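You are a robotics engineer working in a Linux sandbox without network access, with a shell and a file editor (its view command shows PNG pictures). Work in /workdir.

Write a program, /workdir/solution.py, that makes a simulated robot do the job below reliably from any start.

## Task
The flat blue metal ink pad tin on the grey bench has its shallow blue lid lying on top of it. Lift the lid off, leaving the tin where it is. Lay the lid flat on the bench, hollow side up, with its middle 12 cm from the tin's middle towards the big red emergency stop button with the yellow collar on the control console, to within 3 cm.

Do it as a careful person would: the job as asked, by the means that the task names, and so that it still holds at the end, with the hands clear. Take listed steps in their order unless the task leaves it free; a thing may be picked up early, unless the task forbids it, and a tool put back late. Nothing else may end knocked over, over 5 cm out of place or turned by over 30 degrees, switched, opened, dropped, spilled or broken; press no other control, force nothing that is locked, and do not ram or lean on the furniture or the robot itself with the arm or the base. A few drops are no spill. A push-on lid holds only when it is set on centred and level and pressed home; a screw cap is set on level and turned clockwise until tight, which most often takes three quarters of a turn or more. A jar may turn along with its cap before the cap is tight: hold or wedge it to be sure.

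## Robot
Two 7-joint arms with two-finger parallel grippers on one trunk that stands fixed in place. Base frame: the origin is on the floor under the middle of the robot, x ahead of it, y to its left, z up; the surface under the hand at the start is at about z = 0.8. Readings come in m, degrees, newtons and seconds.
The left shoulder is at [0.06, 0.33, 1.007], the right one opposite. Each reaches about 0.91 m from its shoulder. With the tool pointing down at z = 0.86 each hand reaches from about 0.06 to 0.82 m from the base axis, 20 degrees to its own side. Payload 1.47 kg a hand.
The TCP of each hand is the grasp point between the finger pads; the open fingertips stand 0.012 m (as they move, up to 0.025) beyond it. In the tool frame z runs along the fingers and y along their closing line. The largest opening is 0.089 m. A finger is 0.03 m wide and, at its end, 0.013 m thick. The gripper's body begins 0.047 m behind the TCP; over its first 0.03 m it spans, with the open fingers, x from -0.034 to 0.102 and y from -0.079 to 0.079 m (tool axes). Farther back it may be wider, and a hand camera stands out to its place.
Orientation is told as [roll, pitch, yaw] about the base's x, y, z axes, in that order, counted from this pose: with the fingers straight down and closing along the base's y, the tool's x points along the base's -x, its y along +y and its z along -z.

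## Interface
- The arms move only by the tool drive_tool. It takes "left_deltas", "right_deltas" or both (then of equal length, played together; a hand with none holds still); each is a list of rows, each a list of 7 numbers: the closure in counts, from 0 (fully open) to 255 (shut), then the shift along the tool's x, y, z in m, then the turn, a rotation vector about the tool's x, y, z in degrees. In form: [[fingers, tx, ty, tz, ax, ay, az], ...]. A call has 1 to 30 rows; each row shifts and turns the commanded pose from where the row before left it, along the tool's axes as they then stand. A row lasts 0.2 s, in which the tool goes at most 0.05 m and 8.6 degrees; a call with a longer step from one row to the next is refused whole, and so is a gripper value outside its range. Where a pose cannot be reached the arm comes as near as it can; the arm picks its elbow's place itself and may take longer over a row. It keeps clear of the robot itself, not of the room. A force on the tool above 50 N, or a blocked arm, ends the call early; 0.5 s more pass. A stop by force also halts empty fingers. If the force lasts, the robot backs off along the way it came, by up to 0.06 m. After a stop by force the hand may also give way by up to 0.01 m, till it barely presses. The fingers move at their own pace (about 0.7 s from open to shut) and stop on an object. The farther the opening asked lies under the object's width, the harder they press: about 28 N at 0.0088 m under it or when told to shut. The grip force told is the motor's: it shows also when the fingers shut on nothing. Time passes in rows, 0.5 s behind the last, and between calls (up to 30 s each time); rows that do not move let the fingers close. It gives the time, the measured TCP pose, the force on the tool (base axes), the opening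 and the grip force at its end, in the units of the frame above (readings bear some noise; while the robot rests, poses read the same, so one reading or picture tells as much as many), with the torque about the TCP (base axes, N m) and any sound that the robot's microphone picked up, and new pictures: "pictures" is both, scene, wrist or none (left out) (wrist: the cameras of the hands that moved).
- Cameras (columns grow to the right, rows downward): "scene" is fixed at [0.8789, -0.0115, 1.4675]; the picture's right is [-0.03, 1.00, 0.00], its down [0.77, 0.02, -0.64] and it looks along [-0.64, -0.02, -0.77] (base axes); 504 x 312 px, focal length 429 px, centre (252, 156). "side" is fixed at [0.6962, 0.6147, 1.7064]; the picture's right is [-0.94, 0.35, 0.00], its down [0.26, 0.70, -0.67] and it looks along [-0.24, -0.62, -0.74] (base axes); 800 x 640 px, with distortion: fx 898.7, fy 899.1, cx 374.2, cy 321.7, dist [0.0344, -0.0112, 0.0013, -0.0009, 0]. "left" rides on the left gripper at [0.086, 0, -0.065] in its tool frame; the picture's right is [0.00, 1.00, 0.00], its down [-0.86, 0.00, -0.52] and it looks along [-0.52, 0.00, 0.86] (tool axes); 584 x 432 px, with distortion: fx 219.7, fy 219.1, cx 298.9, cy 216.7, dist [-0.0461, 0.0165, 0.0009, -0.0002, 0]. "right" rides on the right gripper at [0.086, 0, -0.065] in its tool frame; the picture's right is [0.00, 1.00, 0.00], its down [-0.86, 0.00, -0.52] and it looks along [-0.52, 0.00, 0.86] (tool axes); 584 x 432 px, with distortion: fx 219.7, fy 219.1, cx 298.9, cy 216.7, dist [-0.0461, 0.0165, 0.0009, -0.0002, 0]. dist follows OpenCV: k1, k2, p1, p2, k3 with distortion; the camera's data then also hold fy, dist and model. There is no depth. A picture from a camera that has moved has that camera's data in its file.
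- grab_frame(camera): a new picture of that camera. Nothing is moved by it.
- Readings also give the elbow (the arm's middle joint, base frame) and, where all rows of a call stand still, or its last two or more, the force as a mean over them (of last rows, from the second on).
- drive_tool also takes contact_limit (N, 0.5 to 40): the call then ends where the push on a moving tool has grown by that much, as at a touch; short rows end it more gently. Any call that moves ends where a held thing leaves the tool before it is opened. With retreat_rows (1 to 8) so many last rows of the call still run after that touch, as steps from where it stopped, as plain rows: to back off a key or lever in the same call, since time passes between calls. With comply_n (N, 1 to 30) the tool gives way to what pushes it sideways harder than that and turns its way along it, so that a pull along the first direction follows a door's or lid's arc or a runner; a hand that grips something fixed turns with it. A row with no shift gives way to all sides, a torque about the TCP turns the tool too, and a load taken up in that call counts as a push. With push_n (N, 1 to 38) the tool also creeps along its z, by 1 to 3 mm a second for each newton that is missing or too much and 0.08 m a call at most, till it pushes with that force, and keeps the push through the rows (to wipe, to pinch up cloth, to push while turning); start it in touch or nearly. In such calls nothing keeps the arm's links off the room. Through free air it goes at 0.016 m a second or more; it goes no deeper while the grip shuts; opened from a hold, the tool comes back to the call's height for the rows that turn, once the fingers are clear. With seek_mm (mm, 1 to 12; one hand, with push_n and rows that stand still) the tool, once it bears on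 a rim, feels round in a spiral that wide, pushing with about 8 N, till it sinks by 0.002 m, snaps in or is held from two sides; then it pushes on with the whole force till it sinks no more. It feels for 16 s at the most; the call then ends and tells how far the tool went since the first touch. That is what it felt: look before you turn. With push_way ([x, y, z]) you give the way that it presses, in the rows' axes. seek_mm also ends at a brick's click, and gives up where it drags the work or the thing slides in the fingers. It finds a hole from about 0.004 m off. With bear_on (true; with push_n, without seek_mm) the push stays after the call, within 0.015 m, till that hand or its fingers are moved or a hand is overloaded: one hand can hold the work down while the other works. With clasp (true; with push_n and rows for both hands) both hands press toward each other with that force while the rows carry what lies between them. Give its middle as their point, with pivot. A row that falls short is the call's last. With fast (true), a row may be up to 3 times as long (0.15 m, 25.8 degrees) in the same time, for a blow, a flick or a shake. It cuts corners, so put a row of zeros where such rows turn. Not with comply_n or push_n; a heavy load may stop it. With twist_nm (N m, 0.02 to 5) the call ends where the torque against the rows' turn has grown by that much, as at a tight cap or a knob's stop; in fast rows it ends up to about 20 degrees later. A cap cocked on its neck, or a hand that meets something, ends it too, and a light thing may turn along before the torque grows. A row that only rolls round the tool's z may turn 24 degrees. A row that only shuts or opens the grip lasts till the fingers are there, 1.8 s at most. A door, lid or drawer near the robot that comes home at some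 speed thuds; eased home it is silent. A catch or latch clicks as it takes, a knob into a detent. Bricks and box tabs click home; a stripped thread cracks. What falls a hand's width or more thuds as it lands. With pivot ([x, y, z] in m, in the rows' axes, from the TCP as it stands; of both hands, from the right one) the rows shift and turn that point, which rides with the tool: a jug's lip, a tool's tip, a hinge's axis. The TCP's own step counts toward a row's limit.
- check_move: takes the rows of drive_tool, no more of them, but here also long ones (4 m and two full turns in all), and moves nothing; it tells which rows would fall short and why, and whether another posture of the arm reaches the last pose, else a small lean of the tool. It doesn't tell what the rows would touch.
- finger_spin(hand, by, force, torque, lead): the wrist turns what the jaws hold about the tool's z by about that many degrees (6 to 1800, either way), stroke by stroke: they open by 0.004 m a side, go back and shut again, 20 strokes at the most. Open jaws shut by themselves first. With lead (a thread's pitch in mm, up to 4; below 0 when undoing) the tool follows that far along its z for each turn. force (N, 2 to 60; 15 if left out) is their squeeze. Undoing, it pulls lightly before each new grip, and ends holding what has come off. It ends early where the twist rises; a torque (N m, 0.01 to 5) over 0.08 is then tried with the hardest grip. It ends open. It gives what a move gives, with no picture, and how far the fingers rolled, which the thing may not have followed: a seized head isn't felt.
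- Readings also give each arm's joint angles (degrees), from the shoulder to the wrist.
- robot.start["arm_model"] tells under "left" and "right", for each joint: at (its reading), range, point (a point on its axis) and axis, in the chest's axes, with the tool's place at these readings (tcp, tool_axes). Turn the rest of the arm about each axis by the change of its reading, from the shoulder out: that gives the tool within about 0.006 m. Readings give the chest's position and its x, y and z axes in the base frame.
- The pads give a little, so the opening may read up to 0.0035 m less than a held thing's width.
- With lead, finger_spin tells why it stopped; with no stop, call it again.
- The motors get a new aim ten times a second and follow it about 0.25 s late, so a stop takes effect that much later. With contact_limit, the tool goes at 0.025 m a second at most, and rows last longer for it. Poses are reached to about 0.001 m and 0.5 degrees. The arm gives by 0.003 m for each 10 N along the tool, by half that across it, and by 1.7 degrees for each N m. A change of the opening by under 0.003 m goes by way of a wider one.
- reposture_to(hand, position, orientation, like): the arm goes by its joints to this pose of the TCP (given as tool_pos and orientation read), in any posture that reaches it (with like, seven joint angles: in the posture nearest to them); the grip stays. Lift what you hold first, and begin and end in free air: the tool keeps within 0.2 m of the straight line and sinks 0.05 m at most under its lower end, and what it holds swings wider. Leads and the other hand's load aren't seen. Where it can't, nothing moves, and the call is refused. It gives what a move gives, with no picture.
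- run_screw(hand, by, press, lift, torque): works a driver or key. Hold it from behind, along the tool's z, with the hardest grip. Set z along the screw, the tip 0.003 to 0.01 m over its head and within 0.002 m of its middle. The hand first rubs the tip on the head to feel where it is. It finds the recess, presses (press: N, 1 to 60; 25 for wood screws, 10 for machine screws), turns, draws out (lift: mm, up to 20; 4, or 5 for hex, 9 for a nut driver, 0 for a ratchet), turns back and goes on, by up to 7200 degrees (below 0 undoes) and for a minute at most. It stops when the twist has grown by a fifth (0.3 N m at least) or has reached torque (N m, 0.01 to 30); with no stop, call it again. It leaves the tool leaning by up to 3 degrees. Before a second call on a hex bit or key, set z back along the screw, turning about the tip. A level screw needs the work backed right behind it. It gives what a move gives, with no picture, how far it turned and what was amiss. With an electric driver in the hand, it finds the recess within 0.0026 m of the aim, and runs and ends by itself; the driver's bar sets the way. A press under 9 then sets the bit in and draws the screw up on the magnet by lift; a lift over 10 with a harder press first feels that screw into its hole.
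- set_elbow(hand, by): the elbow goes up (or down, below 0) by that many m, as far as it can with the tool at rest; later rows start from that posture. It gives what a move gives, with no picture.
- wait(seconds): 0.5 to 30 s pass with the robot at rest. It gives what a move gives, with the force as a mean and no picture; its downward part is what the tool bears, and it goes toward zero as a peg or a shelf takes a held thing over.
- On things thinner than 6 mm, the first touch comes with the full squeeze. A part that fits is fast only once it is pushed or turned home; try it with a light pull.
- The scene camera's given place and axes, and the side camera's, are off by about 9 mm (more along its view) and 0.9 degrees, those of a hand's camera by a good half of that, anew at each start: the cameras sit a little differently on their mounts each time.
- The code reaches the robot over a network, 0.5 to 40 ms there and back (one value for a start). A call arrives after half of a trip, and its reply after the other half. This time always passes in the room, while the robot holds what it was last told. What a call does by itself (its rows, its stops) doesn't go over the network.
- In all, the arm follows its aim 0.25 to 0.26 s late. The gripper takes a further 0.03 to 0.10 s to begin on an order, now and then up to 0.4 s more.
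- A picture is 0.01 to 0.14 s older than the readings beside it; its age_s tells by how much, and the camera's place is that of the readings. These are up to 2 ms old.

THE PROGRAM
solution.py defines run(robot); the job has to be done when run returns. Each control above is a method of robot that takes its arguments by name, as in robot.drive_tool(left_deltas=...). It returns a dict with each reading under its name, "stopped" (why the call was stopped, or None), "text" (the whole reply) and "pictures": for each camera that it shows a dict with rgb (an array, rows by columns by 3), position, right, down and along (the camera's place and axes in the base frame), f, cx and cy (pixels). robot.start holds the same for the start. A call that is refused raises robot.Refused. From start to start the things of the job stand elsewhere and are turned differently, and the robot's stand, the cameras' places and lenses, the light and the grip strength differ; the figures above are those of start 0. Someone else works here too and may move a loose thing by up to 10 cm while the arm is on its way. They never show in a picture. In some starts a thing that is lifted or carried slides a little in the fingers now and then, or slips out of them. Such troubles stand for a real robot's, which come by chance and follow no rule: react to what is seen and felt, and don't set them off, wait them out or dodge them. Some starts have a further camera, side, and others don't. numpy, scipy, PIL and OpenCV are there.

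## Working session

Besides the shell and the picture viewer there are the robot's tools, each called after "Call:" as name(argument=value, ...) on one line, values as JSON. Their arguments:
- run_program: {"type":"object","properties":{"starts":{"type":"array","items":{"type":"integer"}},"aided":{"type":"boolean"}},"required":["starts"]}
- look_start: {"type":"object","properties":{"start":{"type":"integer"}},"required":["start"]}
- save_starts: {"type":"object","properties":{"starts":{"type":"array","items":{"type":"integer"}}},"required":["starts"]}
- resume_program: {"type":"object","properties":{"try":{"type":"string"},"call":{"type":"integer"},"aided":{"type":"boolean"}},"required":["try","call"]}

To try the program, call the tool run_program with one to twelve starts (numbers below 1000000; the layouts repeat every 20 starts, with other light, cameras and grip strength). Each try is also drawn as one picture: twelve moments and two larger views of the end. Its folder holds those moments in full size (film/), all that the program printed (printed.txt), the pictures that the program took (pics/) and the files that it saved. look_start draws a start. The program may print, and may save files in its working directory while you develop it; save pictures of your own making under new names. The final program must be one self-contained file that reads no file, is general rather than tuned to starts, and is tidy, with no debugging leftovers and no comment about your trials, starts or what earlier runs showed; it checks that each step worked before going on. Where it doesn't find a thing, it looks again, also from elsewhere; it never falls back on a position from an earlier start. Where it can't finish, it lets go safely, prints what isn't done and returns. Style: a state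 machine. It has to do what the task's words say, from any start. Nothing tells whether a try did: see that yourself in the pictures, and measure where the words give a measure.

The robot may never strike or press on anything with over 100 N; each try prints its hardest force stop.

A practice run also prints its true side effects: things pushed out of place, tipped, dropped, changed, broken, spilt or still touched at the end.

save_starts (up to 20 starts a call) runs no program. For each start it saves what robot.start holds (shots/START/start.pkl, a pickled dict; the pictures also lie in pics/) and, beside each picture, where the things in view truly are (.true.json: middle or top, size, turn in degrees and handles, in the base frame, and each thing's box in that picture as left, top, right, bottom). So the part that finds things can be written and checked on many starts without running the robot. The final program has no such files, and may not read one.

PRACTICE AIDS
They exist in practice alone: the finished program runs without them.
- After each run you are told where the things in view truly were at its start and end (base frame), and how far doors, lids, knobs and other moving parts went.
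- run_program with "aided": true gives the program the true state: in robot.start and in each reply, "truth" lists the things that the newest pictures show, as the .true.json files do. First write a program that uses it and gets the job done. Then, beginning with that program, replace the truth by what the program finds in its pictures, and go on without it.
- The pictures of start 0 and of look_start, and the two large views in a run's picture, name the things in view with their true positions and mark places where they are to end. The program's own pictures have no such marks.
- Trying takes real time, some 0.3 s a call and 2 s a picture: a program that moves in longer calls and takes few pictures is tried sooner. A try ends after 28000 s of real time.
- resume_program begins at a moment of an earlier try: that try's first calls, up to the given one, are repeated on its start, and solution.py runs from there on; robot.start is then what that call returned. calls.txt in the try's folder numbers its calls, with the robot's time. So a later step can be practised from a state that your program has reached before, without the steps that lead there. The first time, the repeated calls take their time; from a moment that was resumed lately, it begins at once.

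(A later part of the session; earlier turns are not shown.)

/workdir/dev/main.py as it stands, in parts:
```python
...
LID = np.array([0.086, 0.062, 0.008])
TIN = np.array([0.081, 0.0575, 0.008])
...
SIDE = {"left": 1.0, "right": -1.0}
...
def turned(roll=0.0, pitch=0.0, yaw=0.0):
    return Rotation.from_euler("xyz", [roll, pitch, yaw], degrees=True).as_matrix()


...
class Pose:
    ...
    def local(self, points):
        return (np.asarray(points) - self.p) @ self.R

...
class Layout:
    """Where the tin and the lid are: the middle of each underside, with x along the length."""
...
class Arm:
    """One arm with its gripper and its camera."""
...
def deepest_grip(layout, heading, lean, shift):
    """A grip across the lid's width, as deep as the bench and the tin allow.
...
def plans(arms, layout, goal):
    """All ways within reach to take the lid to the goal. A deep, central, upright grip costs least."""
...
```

```bash
cd /workdir && ls runs runs/012_start22 && cat runs/012_start22/printed.txt && cat runs/012_start22/notes.txt | head -60; cat dev/build.py
```

```text
runs:
002_start0
003_start0
003_start1
003_start2
003_start3
003_start4
003_start5
003_start6
003_start7
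003_start8
003_start9
004_start1
004_start10
004_start11
004_start12
004_start13
004_start14
004_start15
004_start16
004_start17
004_start18
004_start3
004_start8
005_start0
005_start12
005_start3
006_start1
006_start10
006_start15
006_start17
006_start2
006_start3
006_start4
006_start6
006_start7
006_start8
007_start0
007_start10
007_start11
007_start13
007_start14
007_start16
007_start2
007_start4
007_start5
007_start6
007_start7
007_start9
008_start21
008_start23
008_start25
008_start26
008_start28
008_start29
008_start30
008_start32
008_start34
008_start37
008_start38
008_start39
011_start23
011_start44
011_start46
011_start49
011_start50
011_start57
012_start20
012_start22
012_start27
012_start31
012_start33
012_start36
012_start41
012_start48
012_start77

runs/012_start22:
calls.txt
film
film.png
log.pkl
notes.txt
pics
printed.txt
solution.py
Not done: the lid has not been confirmed to lie in its place, because no way was found to take the lid from where it lies.
FIND_TIN
    tin [0.4646 0.0139 0.8   ] 89.9 lid [0.4646 0.0139 0.811 ] 89.9 0.0 plan None mount None
FIND_BUTTON
  1 drive_tool left 7 0 [0.4032, 0.3578, 1.0994] [-0.1, 0.0, 0.0] gap 0.0887 F [-0.1, -0.1, -0.8] t 2.5  
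  2 drive_tool right 6 0 [0.4984, -0.1201, 1.1515] [0.1, -28.0, -25.0] gap 0.0886 F [0.3, -0.8, -0.5] t 4.3  
  3 grab right ink pad lid:[0.466, 0.02, 0.815],-90.0,0 ink pad:[0.466, 0.02, 0.805],-90.0,0
  4 drive_tool right 8 0 [0.5238, -0.4212, 1.1479] [-0.1, -28.1, -10.0] gap 0.0886 F [-0.4, 0.1, 0.1] t 6.6  
  5 grab right ink pad lid:[0.466, 0.02, 0.815],-90.0,0
    button [ 0.9981 -0.5122  0.8878] [ 0.5501 -0.0704  0.8   ]
SURVEY
  6 check right_deltas every row is in reach
  7 drive_tool right 13 0 [0.4588, 0.0155, 0.9722] [0.0, -0.3, -90.3] gap 0.0886 F [-0.3, -0.4, 0.7] t 10.2  
  8 drive_tool right 1 0 [0.4653, 0.0147, 0.9692] [0.1, 0.3, -90.0] gap 0.0886 F [0.0, 1.1, 0.0] t 10.9  
  9 grab right ink pad lid:[0.466, 0.02, 0.815],-90.0,0 ink pad:[0.466, 0.02, 0.805],-90.0,0
  10 check right_deltas every row is in reach
    tin [0.4646 0.016  0.7998] 89.9 lid [0.4646 0.016  0.8108] 89.9 0.0 plan ('right', 180, 0, 0, 0) mount [0. 0. 0.]
APPROACH
  11 drive_tool right 2 0 [0.4661, 0.0143, 0.9093] [-0.2, 0.1, -89.9] gap 0.0886 F [-0.3, 0.2, 0.3] t 12.3  
  12 drive_tool right 2 0 [0.4662, 0.0161, 0.8623] [0.2, -0.2, -90.2] gap 0.0886 F [0.3, 0.6, 0.6] t 13.2  
  13 grab right ink pad lid:[0.466, 0.02, 0.815],-90.0,0 ink pad:[0.466, 0.02, 0.805],-90.0,0
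  14 check right_deltas every row is in reach
    tin [0.4662 0.0202 0.7999] 89.9 lid [0.4662 0.0202 0.8109] 89.9 0.0 plan ('right', 180, 0, 0, 0) mount [0.0035 0.0018 0.0012]
GRIP
  15 drive_tool right 2 36 [0.4655, 0.0201, 0.847] [-0.3, 0.0, -90.2] gap 0.0763 F [0.4, 0.0, 0.3] t 14.6  
  16 drive_tool right 7 36 [0.4661, 0.0215, 0.8281] [0.2, -0.1, -90.2] gap 0.0763 F [0.3, -0.7, -0.2] t 16.6  
  17 drive_tool right 2 36 [0.4657, 0.0201, 0.8266] [-0.3, 0.0, -90.1] gap 0.0763 F [0.5, 0.2, 0.6] t 17.6  
  18 grab right ink pad lid:[0.466, 0.02, 0.815],-90.0,0 ink pad:[0.466, 0.02, 0.805],-90.0,0
  19 drive_tool right 1 115 [0.4656, 0.0201, 0.8266] [-0.2, 0.0, -90.1] gap 0.0621 F [0.3, 1.0, 0.2] t 18.6  
    tin [0.4656 0.0199 0.8003] 89.8 lid [0.4656 0.0199 0.8113] 89.8 0.0 plan ('right', 180, 0, 0, 0) mount [0.0035 0.0018 0.0012]
LIFT
  20 drive_tool right 5 115 [0.4652, 0.0193, 0.8472] [-0.2, 0.1, -90.1] gap 0.0621 F [-0.7, -0.2, -0.1] t 20.1  
  21 grab right ink pad lid:[0.465, 0.019, 0.835],-90.0,0 ink pad:[0.466, 0.02, 0.805],-90.0,0
!carry:7:0.09:0.0:0
  22 drive_tool right 10 115 [0.556, 0.0194, 0.846] [-0.3, 0.0, -90.0] gap 0.0753 F [0.1, -0.2, 0.5] t 22.7  
  23 drive_tool right 1 115 [0.5561, 0.0191, 0.8459] [-0.3, 0.0, -90.1] gap 0.0489 F [0.4, 0.0, 0.5] t 23.8  
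LET_GO
  24 drive_tool right 1 36 [0.5561, 0.0191, 0.8459] [-0.3, 0.0, -90.1] gap 0.076 F [-0.1, -0.8, -0.3] t 24.9  
  25 drive_tool right 4 36 [0.5561, 0.0203, 0.8764] [-0.3, 0.0, -90.1] gap 0.076 F [-0.1, 0.4, 0.6] t 26.2  
  26 drive_tool right 1 0 [0.5572, 0.018, 0.8895] [-0.2, 0.1, -90.1] gap 0.0888 F [0.2, -0.5, 0.0] t 27.1  
SURVEY
  27 drive_tool right 4 0 [0.4667, 0.0217, 0.9702] [0.0, 0.1, -90.1] gap 0.0888 F [-0.2, 0.4, -0.2] t 28.6  
  28 grab right ink pad lid:[0.545, 0.018, 0.804],-90.0,0 ink pad:[0.466, 0.02, 0.805],-90.0,0
  29 check right_deltas every row is in reach
    tin [0.4662 0.02   0.7989] 89.9 lid [0.546  0.0178 0.7989] 89.9 0.0 plan ('right', 0, -30, -0.028, 0) mount [0.0035 0.0018 0.0012]
APPROACH
  30 drive_tool right 26 0 [0.5434, -0.0391, 0.9104] [-0.1, -29.9, 90.2] gap 0.0888 F [-0.4, -0.9, -0.5] t 35.1  
  31 drive_tool right 2 0 [0.5464, -0.0376, 0.8609] [0.0, -30.3, 89.7] gap 0.0888 F [0.2, -0.8, -0.3] t 36.0  
  32 grab right ink pad lid:[0.545, 0.018, 0.804],-90.0,0 ink pad:[0.466, 0.02, 0.805],-90.0,0
  33 check right_deltas every row is in reach
    tin [0.4638 0.0191 0.7997] 89.9 lid [0.5448 0.0178 0.7997] 89.8 0.0 plan ('right', 0, -30, -0.028, 0) mount [0.0035 0.0018 0.0012]
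GRIP
  34 drive_tool right 2 36 [0.5437, -0.0303, 0.848] [0.1, -29.7, 89.6] gap 0.076 F [0.0, -0.9, 0.5] t 39.8  
  35 drive_tool right 7 36 [0.5439, -0.0193, 0.8318] [0.0, -30.2, 90.2] gap 0.076 F [1.0, -0.8, 0.3] t 41.7  
  36 drive_tool right 2 36 [0.5447, -0.0211, 0.8308] [0.0, -30.3, 89.7] gap 0.076 F [-0.2, 0.2, 0.1] t 42.6  
  37 grab right ink pad lid:[0.545, 0.018, 0.804],-90.0,0 ink pad:[0.466, 0.02, 0.805],-90.0,0
  38 drive_tool right 1 115 [0.5461, -0.0216, 0.8354] [0.0, -29.9, 89.6] gap 0.0491 F [0.0, -0.1, 1.6] t 44.2 stopped in row 1 (right hand): the held thing left the tool; the commanded pose is now the measured one 
    tin [0.4638 0.0191 0.7997] 89.9 lid [0.5448 0.0178 0.7997] 89.8 0.0 plan ('right', 0, -30, -0.028, 0) mount [0.0035 0.0018 0.0012]
LET_GO
  39 drive_tool right 1 36 [0.546, -0.0216, 0.8353] [0.0, -29.9, 89.7] gap 0.0764 F [0.4, 0.8, 0.4] t 45.1  
  40 drive_tool right 4 36 [0.5472, -0.0358, 0.8612] [-0.1, -29.9, 89.7] gap 0.0764 F [0.1, -0.5, 0.3] t 46.4  
import sys,json
tins=[[t for t in json.load(open(f'shots/{i}/pics/000_scene.true.json'))['things'] if t['name']=='ink pad lid'][0]['centre'][:2] for i in range(20)]
s=open('dev/main.py').read()+open('dev/wrap.py').read()
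if len(sys.argv)>1: s+=open('dev/stage.py').read().replace('__TINS__',str(tins)).replace('__SCEN__',sys.argv[1])
open('solution.py','w').write(s)
```

```bash
cd /workdir && sed -n 60,120p runs/012_start22/notes.txt; ls runs/012_start22/pics; cat dev/stage.py; cat dev/wrap.py; cat dev/sum.py
```

```text
  40 drive_tool right 4 36 [0.5472, -0.0358, 0.8612] [-0.1, -29.9, 89.7] gap 0.0764 F [0.1, -0.5, 0.3] t 46.4  
  41 drive_tool right 1 0 [0.5472, -0.036, 0.8886] [0.0, -29.9, 89.7] gap 0.0887 F [-0.1, -0.1, 0.2] t 47.6  
SURVEY
  42 drive_tool right 5 0 [0.5061, 0.0165, 0.9697] [-0.2, -0.2, 89.5] gap 0.0887 F [0.9, -0.6, 0.2] t 49.1  
  43 grab right ink pad lid:[0.542, 0.019, 0.804],-91.0,0 ink pad:[0.466, 0.02, 0.805],-90.0,0
    tin [0.4655 0.0187 0.7991] 89.9 lid [0.5419 0.0176 0.7991] 88.4 0.0 plan ('right', 0, -30, -0.028, 0) mount [0.0035 0.0018 0.0012]
GIVE_UP
000_left.json
000_left.png
000_right.json
000_right.png
000_scene.json
000_scene.png
000_side.json
000_side.png
003_right.json
003_right.png
006_right.json
006_right.png
010_right.json
010_right.png
015_right.json
015_right.png
021_right.json
021_right.png
024_right.json
024_right.png
033_right.json
033_right.png
038_right.json
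038_right.png
044_right.json
044_right.png
051_right.json
051_right.png

# ---- staged troubles (development only)
import json as _json
_TINS = __TINS__
_SCEN = __SCEN__
def _scen(job):
    if not hasattr(job, 'scen'):
        c = [t for t in job.robot.start['truth'] if t['name'] == 'ink pad lid'][0]['centre']
        i = int(np.argmin([np.hypot(c[0] - x, c[1] - y) for x, y in _TINS]))
        job.scen = [list(s) for s in _SCEN.get(i, [])]
    return job.scen
def _staged(name):
    f = getattr(Job, name)
    def g(self):
        sc = _scen(self)
        if sc and sc[0][0] == name:
            s = sc.pop(0); _note('!' + ':'.join(map(str, s)))
            arm = self.arm
            if s[1] == 'blind':      # the next n measurements fail
                self.blind = s[2]; return f(self)
            if s[1] == 'pass': return f(self)
            if s[1] == 'nopics':
                self.robot.start = {**self.robot.start, 'pictures': {k: {**p, 'rgb': p['rgb'] * 0 + 128} for k, p in self.robot.start['pictures'].items()}}
                return f(self)
            if s[1] == 'nobutton':
                global locate_button
                orig = locate_button
                locate_button = lambda views, bench: orig(views[s[2]:], bench)
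                return f(self)
            if s[1] == 'off':
                self.plan.place.p[:2] += s[2:4]; return f(self)
            if s[1] == 'giveup': return self.fail('staged')
            if name == 'find_tin':
                for h in s[1:]:
                    a = self.arms[h]
                    like, pos = {'left': ([-67, -38, 54, 122, 30, 84, 157], [0.4414, 0.3006, 1.0428]), 'right': ([-81, 29, 100, 110, -30, 77, -153], [0.5279, -0.2967, 1.0071])}[h]
                    a.reading = self.robot.reposture_to(hand=h, position=pos, orientation=[0, 0, 0], like=like)
                    _note('   ', a.reading[h + '_joint angles'])
                return f(self)
            if name == 'carry':
                target = self.plan.place.raised(CARRY_HEIGHT)
                if len(s) > 2:
                    target = Pose(arm.pose.p + [s[2], s[3], 0], turned(yaw=s[4]) @ arm.pose.R)
                rows = arm.rows(arm.pose, target, 10)
                for r in rows[s[1]:]: r[0] = 40
                arm.reading = self.robot.drive_tool(**{arm.hand + '_deltas': rows})
                arm.set_fingers(GRIP)
                return State.LET_GO if not arm.holds_lid else State.CARRY
            d = np.array([s[1], s[2], 0]); R = turned(yaw=s[3])
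            L = self.layout
            self.layout = Layout(Pose(L.tin.p + d, R @ L.tin.R), Pose(L.lid.p + d, R @ L.lid.R))
            if name != 'survey': self.choose_plan()
            if name == 'grip': self.arm.travel(self.plan.standoff)
        return f(self)
    setattr(Job, name, g)
_m = Job.measure
def _measure(self, view, around):
    if getattr(self, 'blind', 0):
        self.blind -= 1; return False, []
    return _m(self, view, around)
Job.measure = _measure
for _n in ('find_button', 'set_down', 'find_tin', 'survey', 'approach', 'grip', 'carry'): _staged(_n)


# ---- development logging (not part of the final program)
import pickle as _pickle, time as _time
np.set_printoptions(suppress=True, precision=4, linewidth=200)
_F = open('notes.txt', 'w')
_LOG = []
def _note(*a): print(*a, file=_F, flush=True)
def _truth(l):
    t = {t['name']: t for t in l.get('truth', [])}
    return ' '.join(f"{n}:{t[n]['centre']},{t[n]['yaw']},{t[n]['tilt']}" for n in ('ink pad lid', 'ink pad') if n in t)
class _Proxy:
    def __init__(s, r): s.r = r; s.start = r.start; s.Refused = r.Refused; s.n = 0
    def __getattr__(s, name):
        def call(**k):
            l = getattr(s.r, name)(**k); s.n += 1
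            if name == 'check_move':
                _note(f'  {s.n} check', list(k)[0], l['text'][:200].replace('\n', ' '))
            elif name == 'grab_frame':
                _LOG.append((f'p{s.n}', {**s.last, **l})); _note(f'  {s.n} grab', k['camera'], _truth(l))
            else:
                h = k.get('hand') or list(k)[0].split('_')[0]; s.last = l
                rows = k.get(h + '_deltas', [[None]])
                extra = [x for x in l['text'].split('\n') if any(w in x for w in ('sound', 'thud', 'reach', 'heard'))]
                _note(f'  {s.n} {name}', h, len(rows), rows[0][0], l[h + '_tool_pos'], l[h + '_orientation'], 'gap', l[h + '_finger_gap'],
                      'F', l[h + '_ft_force'], 't', l['time_s'], (l['stopped'] or '')[:110], [e[:160] for e in extra] or '')
            return l
        return call
def _traced(name):
    f = getattr(Job, name)
    def g(self):
        _note(name.upper())
        r = f(self)
        L = self.layout
        if name in ('find_tin', 'survey', 'approach', 'grip') and L:
            _note('    tin', L.tin.p, round(L.tin.yaw, 1), 'lid', L.lid.p, round(L.lid.yaw, 1), round(L.lid.tilt, 1),
                  'plan', self.plan and self.plan.style, 'mount', self.arm and self.arm.mount_error)
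        if name == 'find_button': _note('    button', self.button, None if self.button is None else self.goal)
        return r
    setattr(Job, name, g)
for _s in State:
    if _s is not State.END: _traced(_s.name.lower())
def run(robot):
    p = _Proxy(robot); p.last = robot.start
    try:
        Job(p).run()
    finally:
        _pickle.dump(_LOG, open('log.pkl', 'wb'))
import sys,glob,re,json,numpy as np
# one line a run: states, plan, time, stops
for r in sorted(glob.glob(f'runs/{sys.argv[1]}_*'),key=lambda r:int(r.split('start')[1])):
    try: N=open(r+'/notes.txt').read().split('\n')
    except FileNotFoundError: print(r,'no notes'); continue
    ab={'FIND_TIN':'FT','FIND_BUTTON':'FB','SURVEY':'S','APPROACH':'A','GRIP':'G','LIFT':'L','CARRY':'C','SET_DOWN':'D','LET_GO':'O','GIVE_UP':'XX'}
    out=[]
    for l in N:
        if l in ab: out.append(ab[l])
        elif l.startswith('!'): out.append(l)
        elif 'left the tool' in l: out.append('(slip)')
        elif 'grab' in l: out[-1]+='.'
        elif 'reach' in l and 'check' not in l: out.append('(reach)')
        elif 'stopped' in l and out[-1][0]!='D': out.append('(stop)')
        elif 'plan (' in l and out[-1][0]=='G': out.append(re.search(r"plan \((.*?)\)",l).group(1).replace("'",'').replace(' ',''))
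    g=[l for l in N if 'ink pad lid' in l and 'ink pad:' in l]
    s=''
    if g:
        f=lambda l,n:np.array(eval(re.search(n+r':(\[.*?\])',l).group(1)))
        lid,tin,tin0=f(g[-1],'ink pad lid'),f(g[-1],'ink pad'),f(g[0],'ink pad')
        s=f'mark {np.linalg.norm((lid-tin0)[:2]-[.067,-.1])*1000:.0f} d {np.linalg.norm((lid-tin)[:2])*1000:.0f} z {lid[2]} tin moved {np.linalg.norm(tin-tin0)*1000:.0f}'
    print(r[5:],' '.join(out),'|',s)
```

View /workdir/runs/012_start22/film.png

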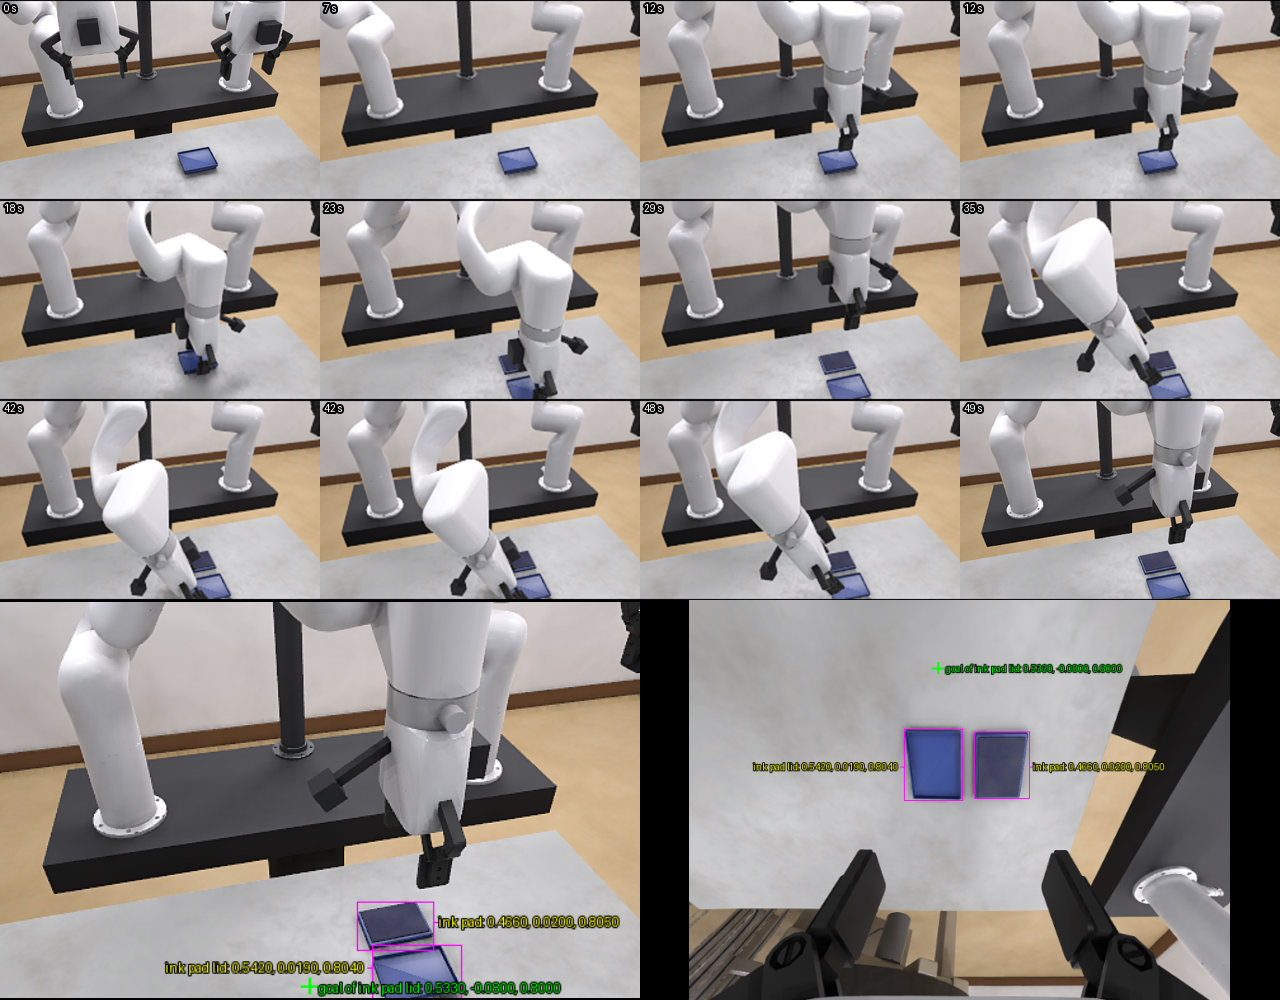

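```bash
cd /workdir && cp dev/main.py solution.py && cat > dev/t20.py <<'EOF'
import sys,pickle,json,numpy as np
sys.path.insert(0,'dev')
from main import *
class R:
    def __init__(s,st): s.start=st
for i in range(20):
    st=pickle.load(open(f'shots/{i}/start.pkl','rb'))
    T=json.load(open(f'shots/{i}/pics/000_scene.true.json'))['things']
    lid=[t for t in T if t['name']=='ink pad lid'][0]
    c=np.array([*lid['centre'][:2],0.8]); yaw=lid['yaw']
    arms=[Arm(R(st),h) for h in SIDE]
    d=np.array([np.cos(np.radians(-48)),np.sin(np.radians(-48)),0])
    goal=c+0.12*d
    tin=Pose(c,turned(yaw=yaw))
    out=[]
    for s in np.arange(0.06,0.125,0.005):
        L=Pose(c+s*d,turned(yaw=yaw))
        loc=np.abs(tin.local(L.p)[:2])
        if all(loc<(TIN[:2]+LID[:2])/2): out.append('  ~'); continue
        lay=Layout(tin,L)
        ps=sorted(plans(arms,lay,goal),key=lambda p:p.cost)
        if not ps: out.append(' XX'); continue
        p=ps[0]
        b=deepest_grip(lay,p.way[1],*p.hold)[1]
        out.append(f'{b*1000:2.0f}'+('*' if p.hold[0] else ' '))
    print(i,c[:2],f'{yaw:6.1f}',' '.join(out))
EOF
python dev/t20.py
```

```text
0 [0.545 0.07 ]  -90.0   ~   ~   ~   ~   ~   ~  7   7   7   7   7   7   7 
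1 [0.59 0.07]  -90.0   ~   ~   ~   ~   ~   ~  7   7   7   7   7   7   7 
2 [0.466 0.02 ]  -90.0   ~   ~   ~   ~   ~   ~  7   7   7   7   7   7   7 
3 [0.615 0.07 ]  -90.0   ~   ~   ~   ~   ~   ~  7*  7*  7*  7*  7*  7*  7*
4 [0.645 0.156]  -90.0   ~   ~   ~   ~   ~   ~  7*  7*  7*  7*  7*  7*  7*
5 [0.638 0.12 ]  -90.0   ~   ~   ~   ~   ~   ~  7*  7*  7*  7*  7*  7*  7*
6 [0.631 0.07 ]  -90.0   ~   ~   ~   ~   ~   ~  7*  7*  7*  7*  7*  7*  7*
7 [0.502 0.12 ]  -90.0   ~   ~   ~   ~   ~   ~  7   7   7   7   7   7   7 
8 [0.559 0.07 ]  -90.0   ~   ~   ~   ~   ~   ~  7   7   7   7   7   7   7 
9 [0.645 0.127]  -90.0   ~   ~   ~   ~   ~   ~  7*  7*  7*  7*  7*  7*  7*
10 [0.648 0.12 ]  -90.0   ~   ~   ~   ~   ~   ~  7*  7*  7*  7*  7*  7*  7*
11 [0.486 0.07 ]  -90.0   ~   ~   ~   ~   ~   ~  7   7   7   7   7   7   7 
12 [0.548 0.12 ]  -90.0   ~   ~   ~   ~   ~   ~  7   7   7   7   7   7   7 
13 [0.574 0.07 ]  -90.0   ~   ~   ~   ~   ~   ~  7   7   7   7   7   7   7 
14 [0.58 0.12]  -90.0   ~   ~   ~   ~   ~   ~  7   7   7   7   7   7   7 
15 [0.478 0.12 ]  -90.0   ~   ~   ~   ~   ~   ~  7   7   7   7   7   7   7 
16 [0.531 0.02 ]  -90.0   ~   ~   ~   ~   ~   ~  7   7   7   7   7   7   7 
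17 [0.645 0.083]  -90.0   ~   ~   ~   ~   ~   ~  7*  7*  7*  7*  7*  7*  7*
18 [0.561 0.07 ]  -90.0   ~   ~   ~   ~   ~   ~  7   7   7   7   7   7   7 
19 [0.626 0.12 ]  -90.0   ~   ~   ~   ~   ~   ~  7*  7*  7*  7*  7*  7*  7*
```

Call:
run_program(starts=[300,301,302,303,304,305,306,307,308,309])

```text
start 300: the program ran to its end; ended at 32 s after 28 calls; force stops 0; side effects: none; picture: runs/013_start300/film.png
truly, at the start (base frame, m): ink pad lid middle [0.545, 0.07, 0.815], turned -90.0 degrees; grey bench top top [0.7, -0.32, 0.8], turned -90.0 degrees; ink pad middle [0.545, 0.07, 0.805], turned -90.0 degrees
truly, at the end (base frame, m): ink pad lid middle [0.622, -0.022, 0.804], turned -90.0 degrees; grey bench top top [0.7, -0.32, 0.8], turned -90.0 degrees; ink pad middle [0.545, 0.07, 0.805], turned -90.0 degrees; main switch middle [0.918, -0.18, 0.865], turned to 90.0 degrees (shut 0.0, open 90.0); fan switch middle [0.918, -0.245, 0.865], turned to 0.0 degrees (shut 0.0, open 120.0)
truly, parts that move: tester contact arm turns from 0 (shut) to 150 (open) degrees: 150 at the start, 150 to 150 on the way, 150 at the end; main switch turns from 0 (shut) to 90 (open) degrees: 90 at the start, 90 to 90 on the way, 90 at the end; fan switch turns from 0 (shut) to 120 (open) degrees: 0 at the start, 0 to 0 on the way, 0 at the end; belt switch turns from -50 (shut) to 50 (open) degrees: 0 at the start, 0 to 0 on the way, 0 at the end
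Done: the lid lies hollow side up, 2 mm from its place.

start 301: the program ran to its end; ended at 29 s after 27 calls; force stops 0; side effects: none; picture: runs/013_start301/film.png
truly, at the start (base frame, m): ink pad lid middle [0.59, 0.07, 0.815], turned -90.0 degrees; grey bench top top [0.75, -0.32, 0.8], turned -90.0 degrees; ink pad middle [0.59, 0.07, 0.805], turned -90.0 degrees
truly, at the end (base frame, m): ink pad lid middle [0.667, -0.022, 0.804], turned -90.0 degrees; grey bench top top [0.75, -0.32, 0.8], turned -90.0 degrees; ink pad middle [0.59, 0.07, 0.805], turned -90.0 degrees; main switch middle [0.968, -0.18, 0.865], turned to 90.0 degrees (shut 0.0, open 90.0); fan switch middle [0.968, -0.245, 0.865], turned to 0.0 degrees (shut 0.0, open 120.0)
truly, parts that move: belt switch turns from -50 (shut) to 50 (open) degrees: 0 at the start, 0 to 0 on the way, 0 at the end; main switch turns from 0 (shut) to 90 (open) degrees: 90 at the start, 90 to 90 on the way, 90 at the end; fan switch turns from 0 (shut) to 120 (open) degrees: 0 at the start, 0 to 0 on the way, 0 at the end
Done: the lid lies hollow side up, 2 mm from its place.

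start 302: the program ran to its end; ended at 30 s after 28 calls; force stops 0; side effects: none; picture: runs/013_start302/film.png
truly, at the start (base frame, m): ink pad lid middle [0.466, 0.02, 0.815], turned -90.0 degrees; grey bench top top [0.7, -0.37, 0.8], turned -90.0 degrees; ink pad middle [0.466, 0.02, 0.805], turned -90.0 degrees
truly, at the end (base frame, m): ink pad lid middle [0.549, -0.066, 0.804], turned -90.0 degrees; grey bench top top [0.7, -0.37, 0.8], turned -90.0 degrees; ink pad middle [0.466, 0.02, 0.805], turned -90.0 degrees
truly, parts that move: tester contact arm turns from 0 (shut) to 150 (open) degrees: 150 at the start, 150 to 150 on the way, 150 at the end
Done: the lid lies hollow side up, 1 mm from its place.

start 303: the program ran to its end; ended at 32 s after 29 calls; force stops 0; side effects: none; picture: runs/013_start303/film.png
truly, at the start (base frame, m): ink pad lid middle [0.615, 0.07, 0.815], turned -90.0 degrees; grey bench top top [0.75, -0.32, 0.8], turned -90.0 degrees; ink pad middle [0.615, 0.07, 0.805], turned -90.0 degrees
truly, at the end (base frame, m): ink pad lid middle [0.69, -0.022, 0.804], turned -90.0 degrees; grey bench top top [0.75, -0.32, 0.8], turned -90.0 degrees; ink pad middle [0.615, 0.07, 0.805], turned -90.0 degrees; main switch middle [0.968, -0.18, 0.865], turned to 90.0 degrees (shut 0.0, open 90.0); fan switch middle [0.968, -0.245, 0.865], turned to 0.0 degrees (shut 0.0, open 120.0)
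truly, parts that move: main switch turns from 0 (shut) to 90 (open) degrees: 90 at the start, 90 to 90 on the way, 90 at the end; table direction switch turns from 0 (shut) to 90 (open) degrees: 0 at the start, 0 to 0 on the way, 0 at the end; fan switch turns from 0 (shut) to 120 (open) degrees: 0 at the start, 0 to 0 on the way, 0 at the end
Done: the lid lies hollow side up, 2 mm from its place.

start 304: the program ran to its end; ended at 31 s after 28 calls; force stops 0; side effects: none; picture: runs/013_start304/film.png
truly, at the start (base frame, m): ink pad lid middle [0.645, 0.156, 0.815], turned -90.0 degrees; grey bench top top [0.7, -0.27, 0.8], turned -90.0 degrees; ink pad middle [0.645, 0.156, 0.805], turned -90.0 degrees
truly, at the end (base frame, m): ink pad lid middle [0.709, 0.056, 0.804], turned -90.0 degrees; grey bench top top [0.7, -0.27, 0.8], turned -90.0 degrees; ink pad middle [0.645, 0.156, 0.805], turned -90.0 degrees; main switch middle [0.918, -0.13, 0.865], turned to 90.0 degrees (shut 0.0, open 90.0); work carrier middle [0.679, -0.42, 0.837], turned -90.0 degrees; fan switch middle [0.918, -0.195, 0.865], turned to 0.0 degrees (shut 0.0, open 120.0)
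truly, parts that move: tester contact arm turns from 0 (shut) to 150 (open) degrees: 150 at the start, 150 to 150 on the way, 150 at the end; main switch turns from 0 (shut) to 90 (open) degrees: 90 at the start, 90 to 90 on the way, 90 at the end; fan switch turns from 0 (shut) to 120 (open) degrees: 0 at the start, 0 to 0 on the way, 0 at the end; belt switch turns from -50 (shut) to 50 (open) degrees: 0 at the start, 0 to 0 on the way, 0 at the end; table direction switch turns from 0 (shut) to 90 (open) degrees: 0 at the start, 0 to 0 on the way, 0 at the end
Done: the lid lies hollow side up, 0 mm from its place.

start 305: the program ran to its end; ended at 32 s after 30 calls; force stops 0; side effects: none; picture: runs/013_start305/film.png
truly, at the start (base frame, m): ink pad lid middle [0.638, 0.12, 0.815], turned -90.0 degrees; grey bench top top [0.65, -0.27, 0.8], turned -90.0 degrees; ink pad middle [0.638, 0.12, 0.805], turned -90.0 degrees; work carrier middle [0.629, -0.42, 0.837], turned -90.0 degrees; main switch middle [0.868, -0.13, 0.865], turned to 90.0 degrees (shut 0.0, open 90.0)
truly, at the end (base frame, m): ink pad lid middle [0.7, 0.017, 0.804], turned -90.0 degrees; grey bench top top [0.65, -0.27, 0.8], turned -90.0 degrees; ink pad middle [0.638, 0.12, 0.805], turned -90.0 degrees; main switch middle [0.868, -0.13, 0.865], turned to 90.0 degrees (shut 0.0, open 90.0); fan switch middle [0.868, -0.195, 0.865], turned to 0.0 degrees (shut 0.0, open 120.0); work carrier middle [0.629, -0.42, 0.837], turned -90.0 degrees; belt switch middle [0.868, -0.263, 0.865], turned to 0.0 degrees (shut -50.0, open 50.0)
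truly, parts that move: main switch turns from 0 (shut) to 90 (open) degrees: 90 at the start, 90 to 90 on the way, 90 at the end; tester contact arm turns from 0 (shut) to 150 (open) degrees: 150 at the start, 150 to 150 on the way, 150 at the end; fan switch turns from 0 (shut) to 120 (open) degrees: 0 at the start, 0 to 0 on the way, 0 at the end; belt switch turns from -50 (shut) to 50 (open) degrees: 0 at the start, 0 to 0 on the way, 0 at the end; table direction switch turns from 0 (shut) to 90 (open) degrees: 0 at the start, 0 to 0 on the way, 0 at the end; reset button slides from 0 (shut) to 4 (open) mm: -0 at the start, -0 to -0 on the way, -0 at the end; index button slides from 0 (shut) to 4 (open) mm: -0 at the start, -0 to -0 on the way, -0 at the end
Done: the lid lies hollow side up, 2 mm from its place.

start 306: the program ran to its end; ended at 30 s after 28 calls; force stops 0; side effects: none; picture: runs/013_start306/film.png
truly, at the start (base frame, m): ink pad lid middle [0.631, 0.07, 0.815], turned -90.0 degrees; grey bench top top [0.75, -0.32, 0.8], turned -90.0 degrees; ink pad middle [0.631, 0.07, 0.805], turned -90.0 degrees; work carrier middle [0.729, -0.47, 0.837], turned -90.0 degrees
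truly, at the end (base frame, m): ink pad lid middle [0.705, -0.025, 0.804], turned -90.0 degrees; grey bench top top [0.75, -0.32, 0.8], turned -90.0 degrees; ink pad middle [0.631, 0.07, 0.805], turned -90.0 degrees; main switch middle [0.968, -0.18, 0.865], turned to 90.0 degrees (shut 0.0, open 90.0); fan switch middle [0.968, -0.245, 0.865], turned to 0.0 degrees (shut 0.0, open 120.0)
truly, parts that move: main switch turns from 0 (shut) to 90 (open) degrees: 90 at the start, 90 to 90 on the way, 90 at the end; fan switch turns from 0 (shut) to 120 (open) degrees: 0 at the start, 0 to 0 on the way, 0 at the end; table direction switch turns from 0 (shut) to 90 (open) degrees: 0 at the start, 0 to 0 on the way, 0 at the end
Done: the lid lies hollow side up, 1 mm from its place.

start 307: the program ran to its end; ended at 32 s after 29 calls; force stops 0; side effects: none; picture: runs/013_start307/film.png
truly, at the start (base frame, m): ink pad lid middle [0.502, 0.12, 0.815], turned -90.0 degrees; grey bench top top [0.75, -0.27, 0.8], turned -90.0 degrees; ink pad middle [0.502, 0.12, 0.805], turned -90.0 degrees; work carrier middle [0.729, -0.42, 0.837], turned -90.0 degrees
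truly, at the end (base frame, m): ink pad lid middle [0.587, 0.034, 0.804], turned -90.0 degrees; grey bench top top [0.75, -0.27, 0.8], turned -90.0 degrees; ink pad middle [0.502, 0.12, 0.805], turned -90.0 degrees; work carrier middle [0.729, -0.42, 0.837], turned -90.0 degrees
truly, parts that move: main switch turns from 0 (shut) to 90 (open) degrees: 90 at the start, 90 to 90 on the way, 90 at the end; fan switch turns from 0 (shut) to 120 (open) degrees: 0 at the start, 0 to 0 on the way, 0 at the end
Done: the lid lies hollow side up, 3 mm from its place.

start 308: the program ran to its end; ended at 32 s after 29 calls; force stops 0; side effects: none; picture: runs/013_start308/film.png
truly, at the start (base frame, m): ink pad lid middle [0.559, 0.07, 0.815], turned -90.0 degrees; grey bench top top [0.65, -0.32, 0.8], turned -90.0 degrees; ink pad middle [0.559, 0.07, 0.805], turned -90.0 degrees
truly, at the end (base frame, m): ink pad lid middle [0.631, -0.026, 0.804], turned -90.0 degrees; grey bench top top [0.65, -0.32, 0.8], turned -90.0 degrees; ink pad middle [0.559, 0.07, 0.805], turned -90.0 degrees; main switch middle [0.868, -0.18, 0.865], turned to 90.0 degrees (shut 0.0, open 90.0); fan switch middle [0.868, -0.245, 0.865], turned to 0.0 degrees (shut 0.0, open 120.0); belt switch middle [0.868, -0.313, 0.865], turned to 0.0 degrees (shut -50.0, open 50.0)
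truly, parts that move: tester contact arm turns from 0 (shut) to 150 (open) degrees: 150 at the start, 150 to 150 on the way, 150 at the end; table direction switch turns from 0 (shut) to 90 (open) degrees: 0 at the start, 0 to 0 on the way, 0 at the end; main switch turns from 0 (shut) to 90 (open) degrees: 90 at the start, 90 to 90 on the way, 90 at the end; fan switch turns from 0 (shut) to 120 (open) degrees: 0 at the start, 0 to 0 on the way, 0 at the end; belt switch turns from -50 (shut) to 50 (open) degrees: 0 at the start, 0 to 0 on the way, 0 at the end
Done: the lid lies hollow side up, 1 mm from its place.

start 309: the program ran to its end; ended at 32 s after 29 calls; force stops 0; side effects: none; picture: runs/013_start309/film.png
truly, at the start (base frame, m): ink pad lid middle [0.645, 0.127, 0.815], turned -90.0 degrees; grey bench top top [0.7, -0.32, 0.8], turned -90.0 degrees; ink pad middle [0.645, 0.127, 0.805], turned -90.0 degrees; work carrier middle [0.679, -0.47, 0.837], turned -90.0 degrees
truly, at the end (base frame, m): ink pad lid middle [0.706, 0.024, 0.804], turned -91.0 degrees; grey bench top top [0.7, -0.32, 0.8], turned -90.0 degrees; ink pad middle [0.645, 0.127, 0.805], turned -90.0 degrees; main switch middle [0.918, -0.18, 0.865], turned to 90.0 degrees (shut 0.0, open 90.0); work carrier middle [0.679, -0.47, 0.837], turned -90.0 degrees; fan switch middle [0.918, -0.245, 0.865], turned to 0.0 degrees (shut 0.0, open 120.0)
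truly, parts that move: tester contact arm turns from 0 (shut) to 150 (open) degrees: 150 at the start, 150 to 150 on the way, 150 at the end; main switch turns from 0 (shut) to 90 (open) degrees: 90 at the start, 90 to 90 on the way, 90 at the end; fan switch turns from 0 (shut) to 120 (open) degrees: 0 at the start, 0 to 0 on the way, 0 at the end; belt switch turns from -50 (shut) to 50 (open) degrees: 0 at the start, 0 to 0 on the way, 0 at the end
Done: the lid lies hollow side up, 2 mm from its place.
```

View /workdir/runs/013_start307/film.png

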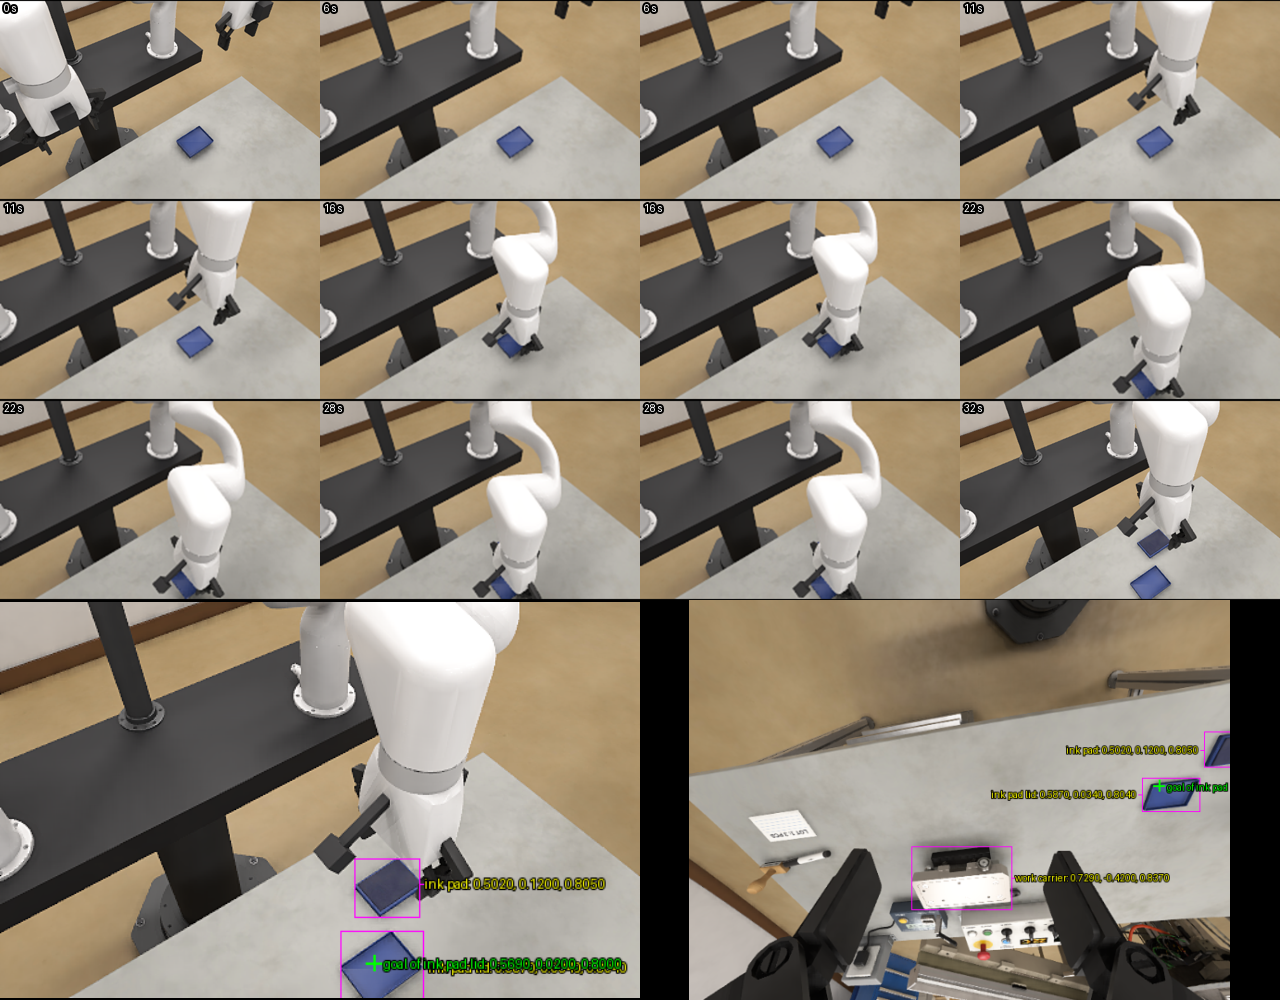

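```bash
cd /workdir && cat > dev/ends.py <<'EOF'
import sys
from PIL import Image, ImageDraw
out=sys.argv[1]; runs=sys.argv[2:]
W,H=480,300
cols=4; rows=(len(runs)+cols-1)//cols
M=Image.new('RGB',(cols*W,rows*H))
for i,r in enumerate(runs):
    im=Image.open(r+'/film.png').convert('RGB').crop((640,600,1280,1000)).resize((W,H),Image.LANCZOS)
    ImageDraw.Draw(im).text((4,4),r.split('start')[1],fill=(255,255,0))
    M.paste(im,((i%cols)*W,(i//cols)*H))
M.save(out)
EOF
python dev/ends.py ends013.png runs/013_start30?
python - <<'EOF'
import numpy as np
D={300:((.545,.07),(.622,-.022),(.7,-.32)),301:((.59,.07),(.667,-.022),(.75,-.32)),302:((.466,.02),(.549,-.066),(.7,-.37)),303:((.615,.07),(.69,-.022),(.75,-.32)),304:((.645,.156),(.709,.056),(.7,-.27)),305:((.638,.12),(.7,.017),(.65,-.27)),306:((.631,.07),(.705,-.025),(.75,-.32)),307:((.502,.12),(.587,.034),(.75,-.27)),308:((.559,.07),(.631,-.026),(.65,-.32)),309:((.645,.127),(.706,.024),(.7,-.32))}
for k,(t,l,b) in D.items():
    t,l,b=map(np.array,(t,l,b)); btn=b+[.288,-.138]; g=t+.12*(btn-t)/np.linalg.norm(btn-t)
    print(k,'dist %.0f'%(1000*np.linalg.norm(l-t)),'from button-based spot %.0f'%(1000*np.linalg.norm(l-g)),'from mark %.0f'%(1000*np.linalg.norm(l-t-[.067,-.1])))
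EOF
```

```text
300 dist 120 from button-based spot 0 from mark 13
301 dist 120 from button-based spot 1 from mark 13
302 dist 120 from button-based spot 2 from mark 21
303 dist 119 from button-based spot 2 from mark 11
304 dist 119 from button-based spot 3 from mark 3
305 dist 120 from button-based spot 3 from mark 6
306 dist 120 from button-based spot 1 from mark 9
307 dist 121 from button-based spot 2 from mark 23
308 dist 120 from button-based spot 3 from mark 6
309 dist 120 from button-based spot 1 from mark 7
```

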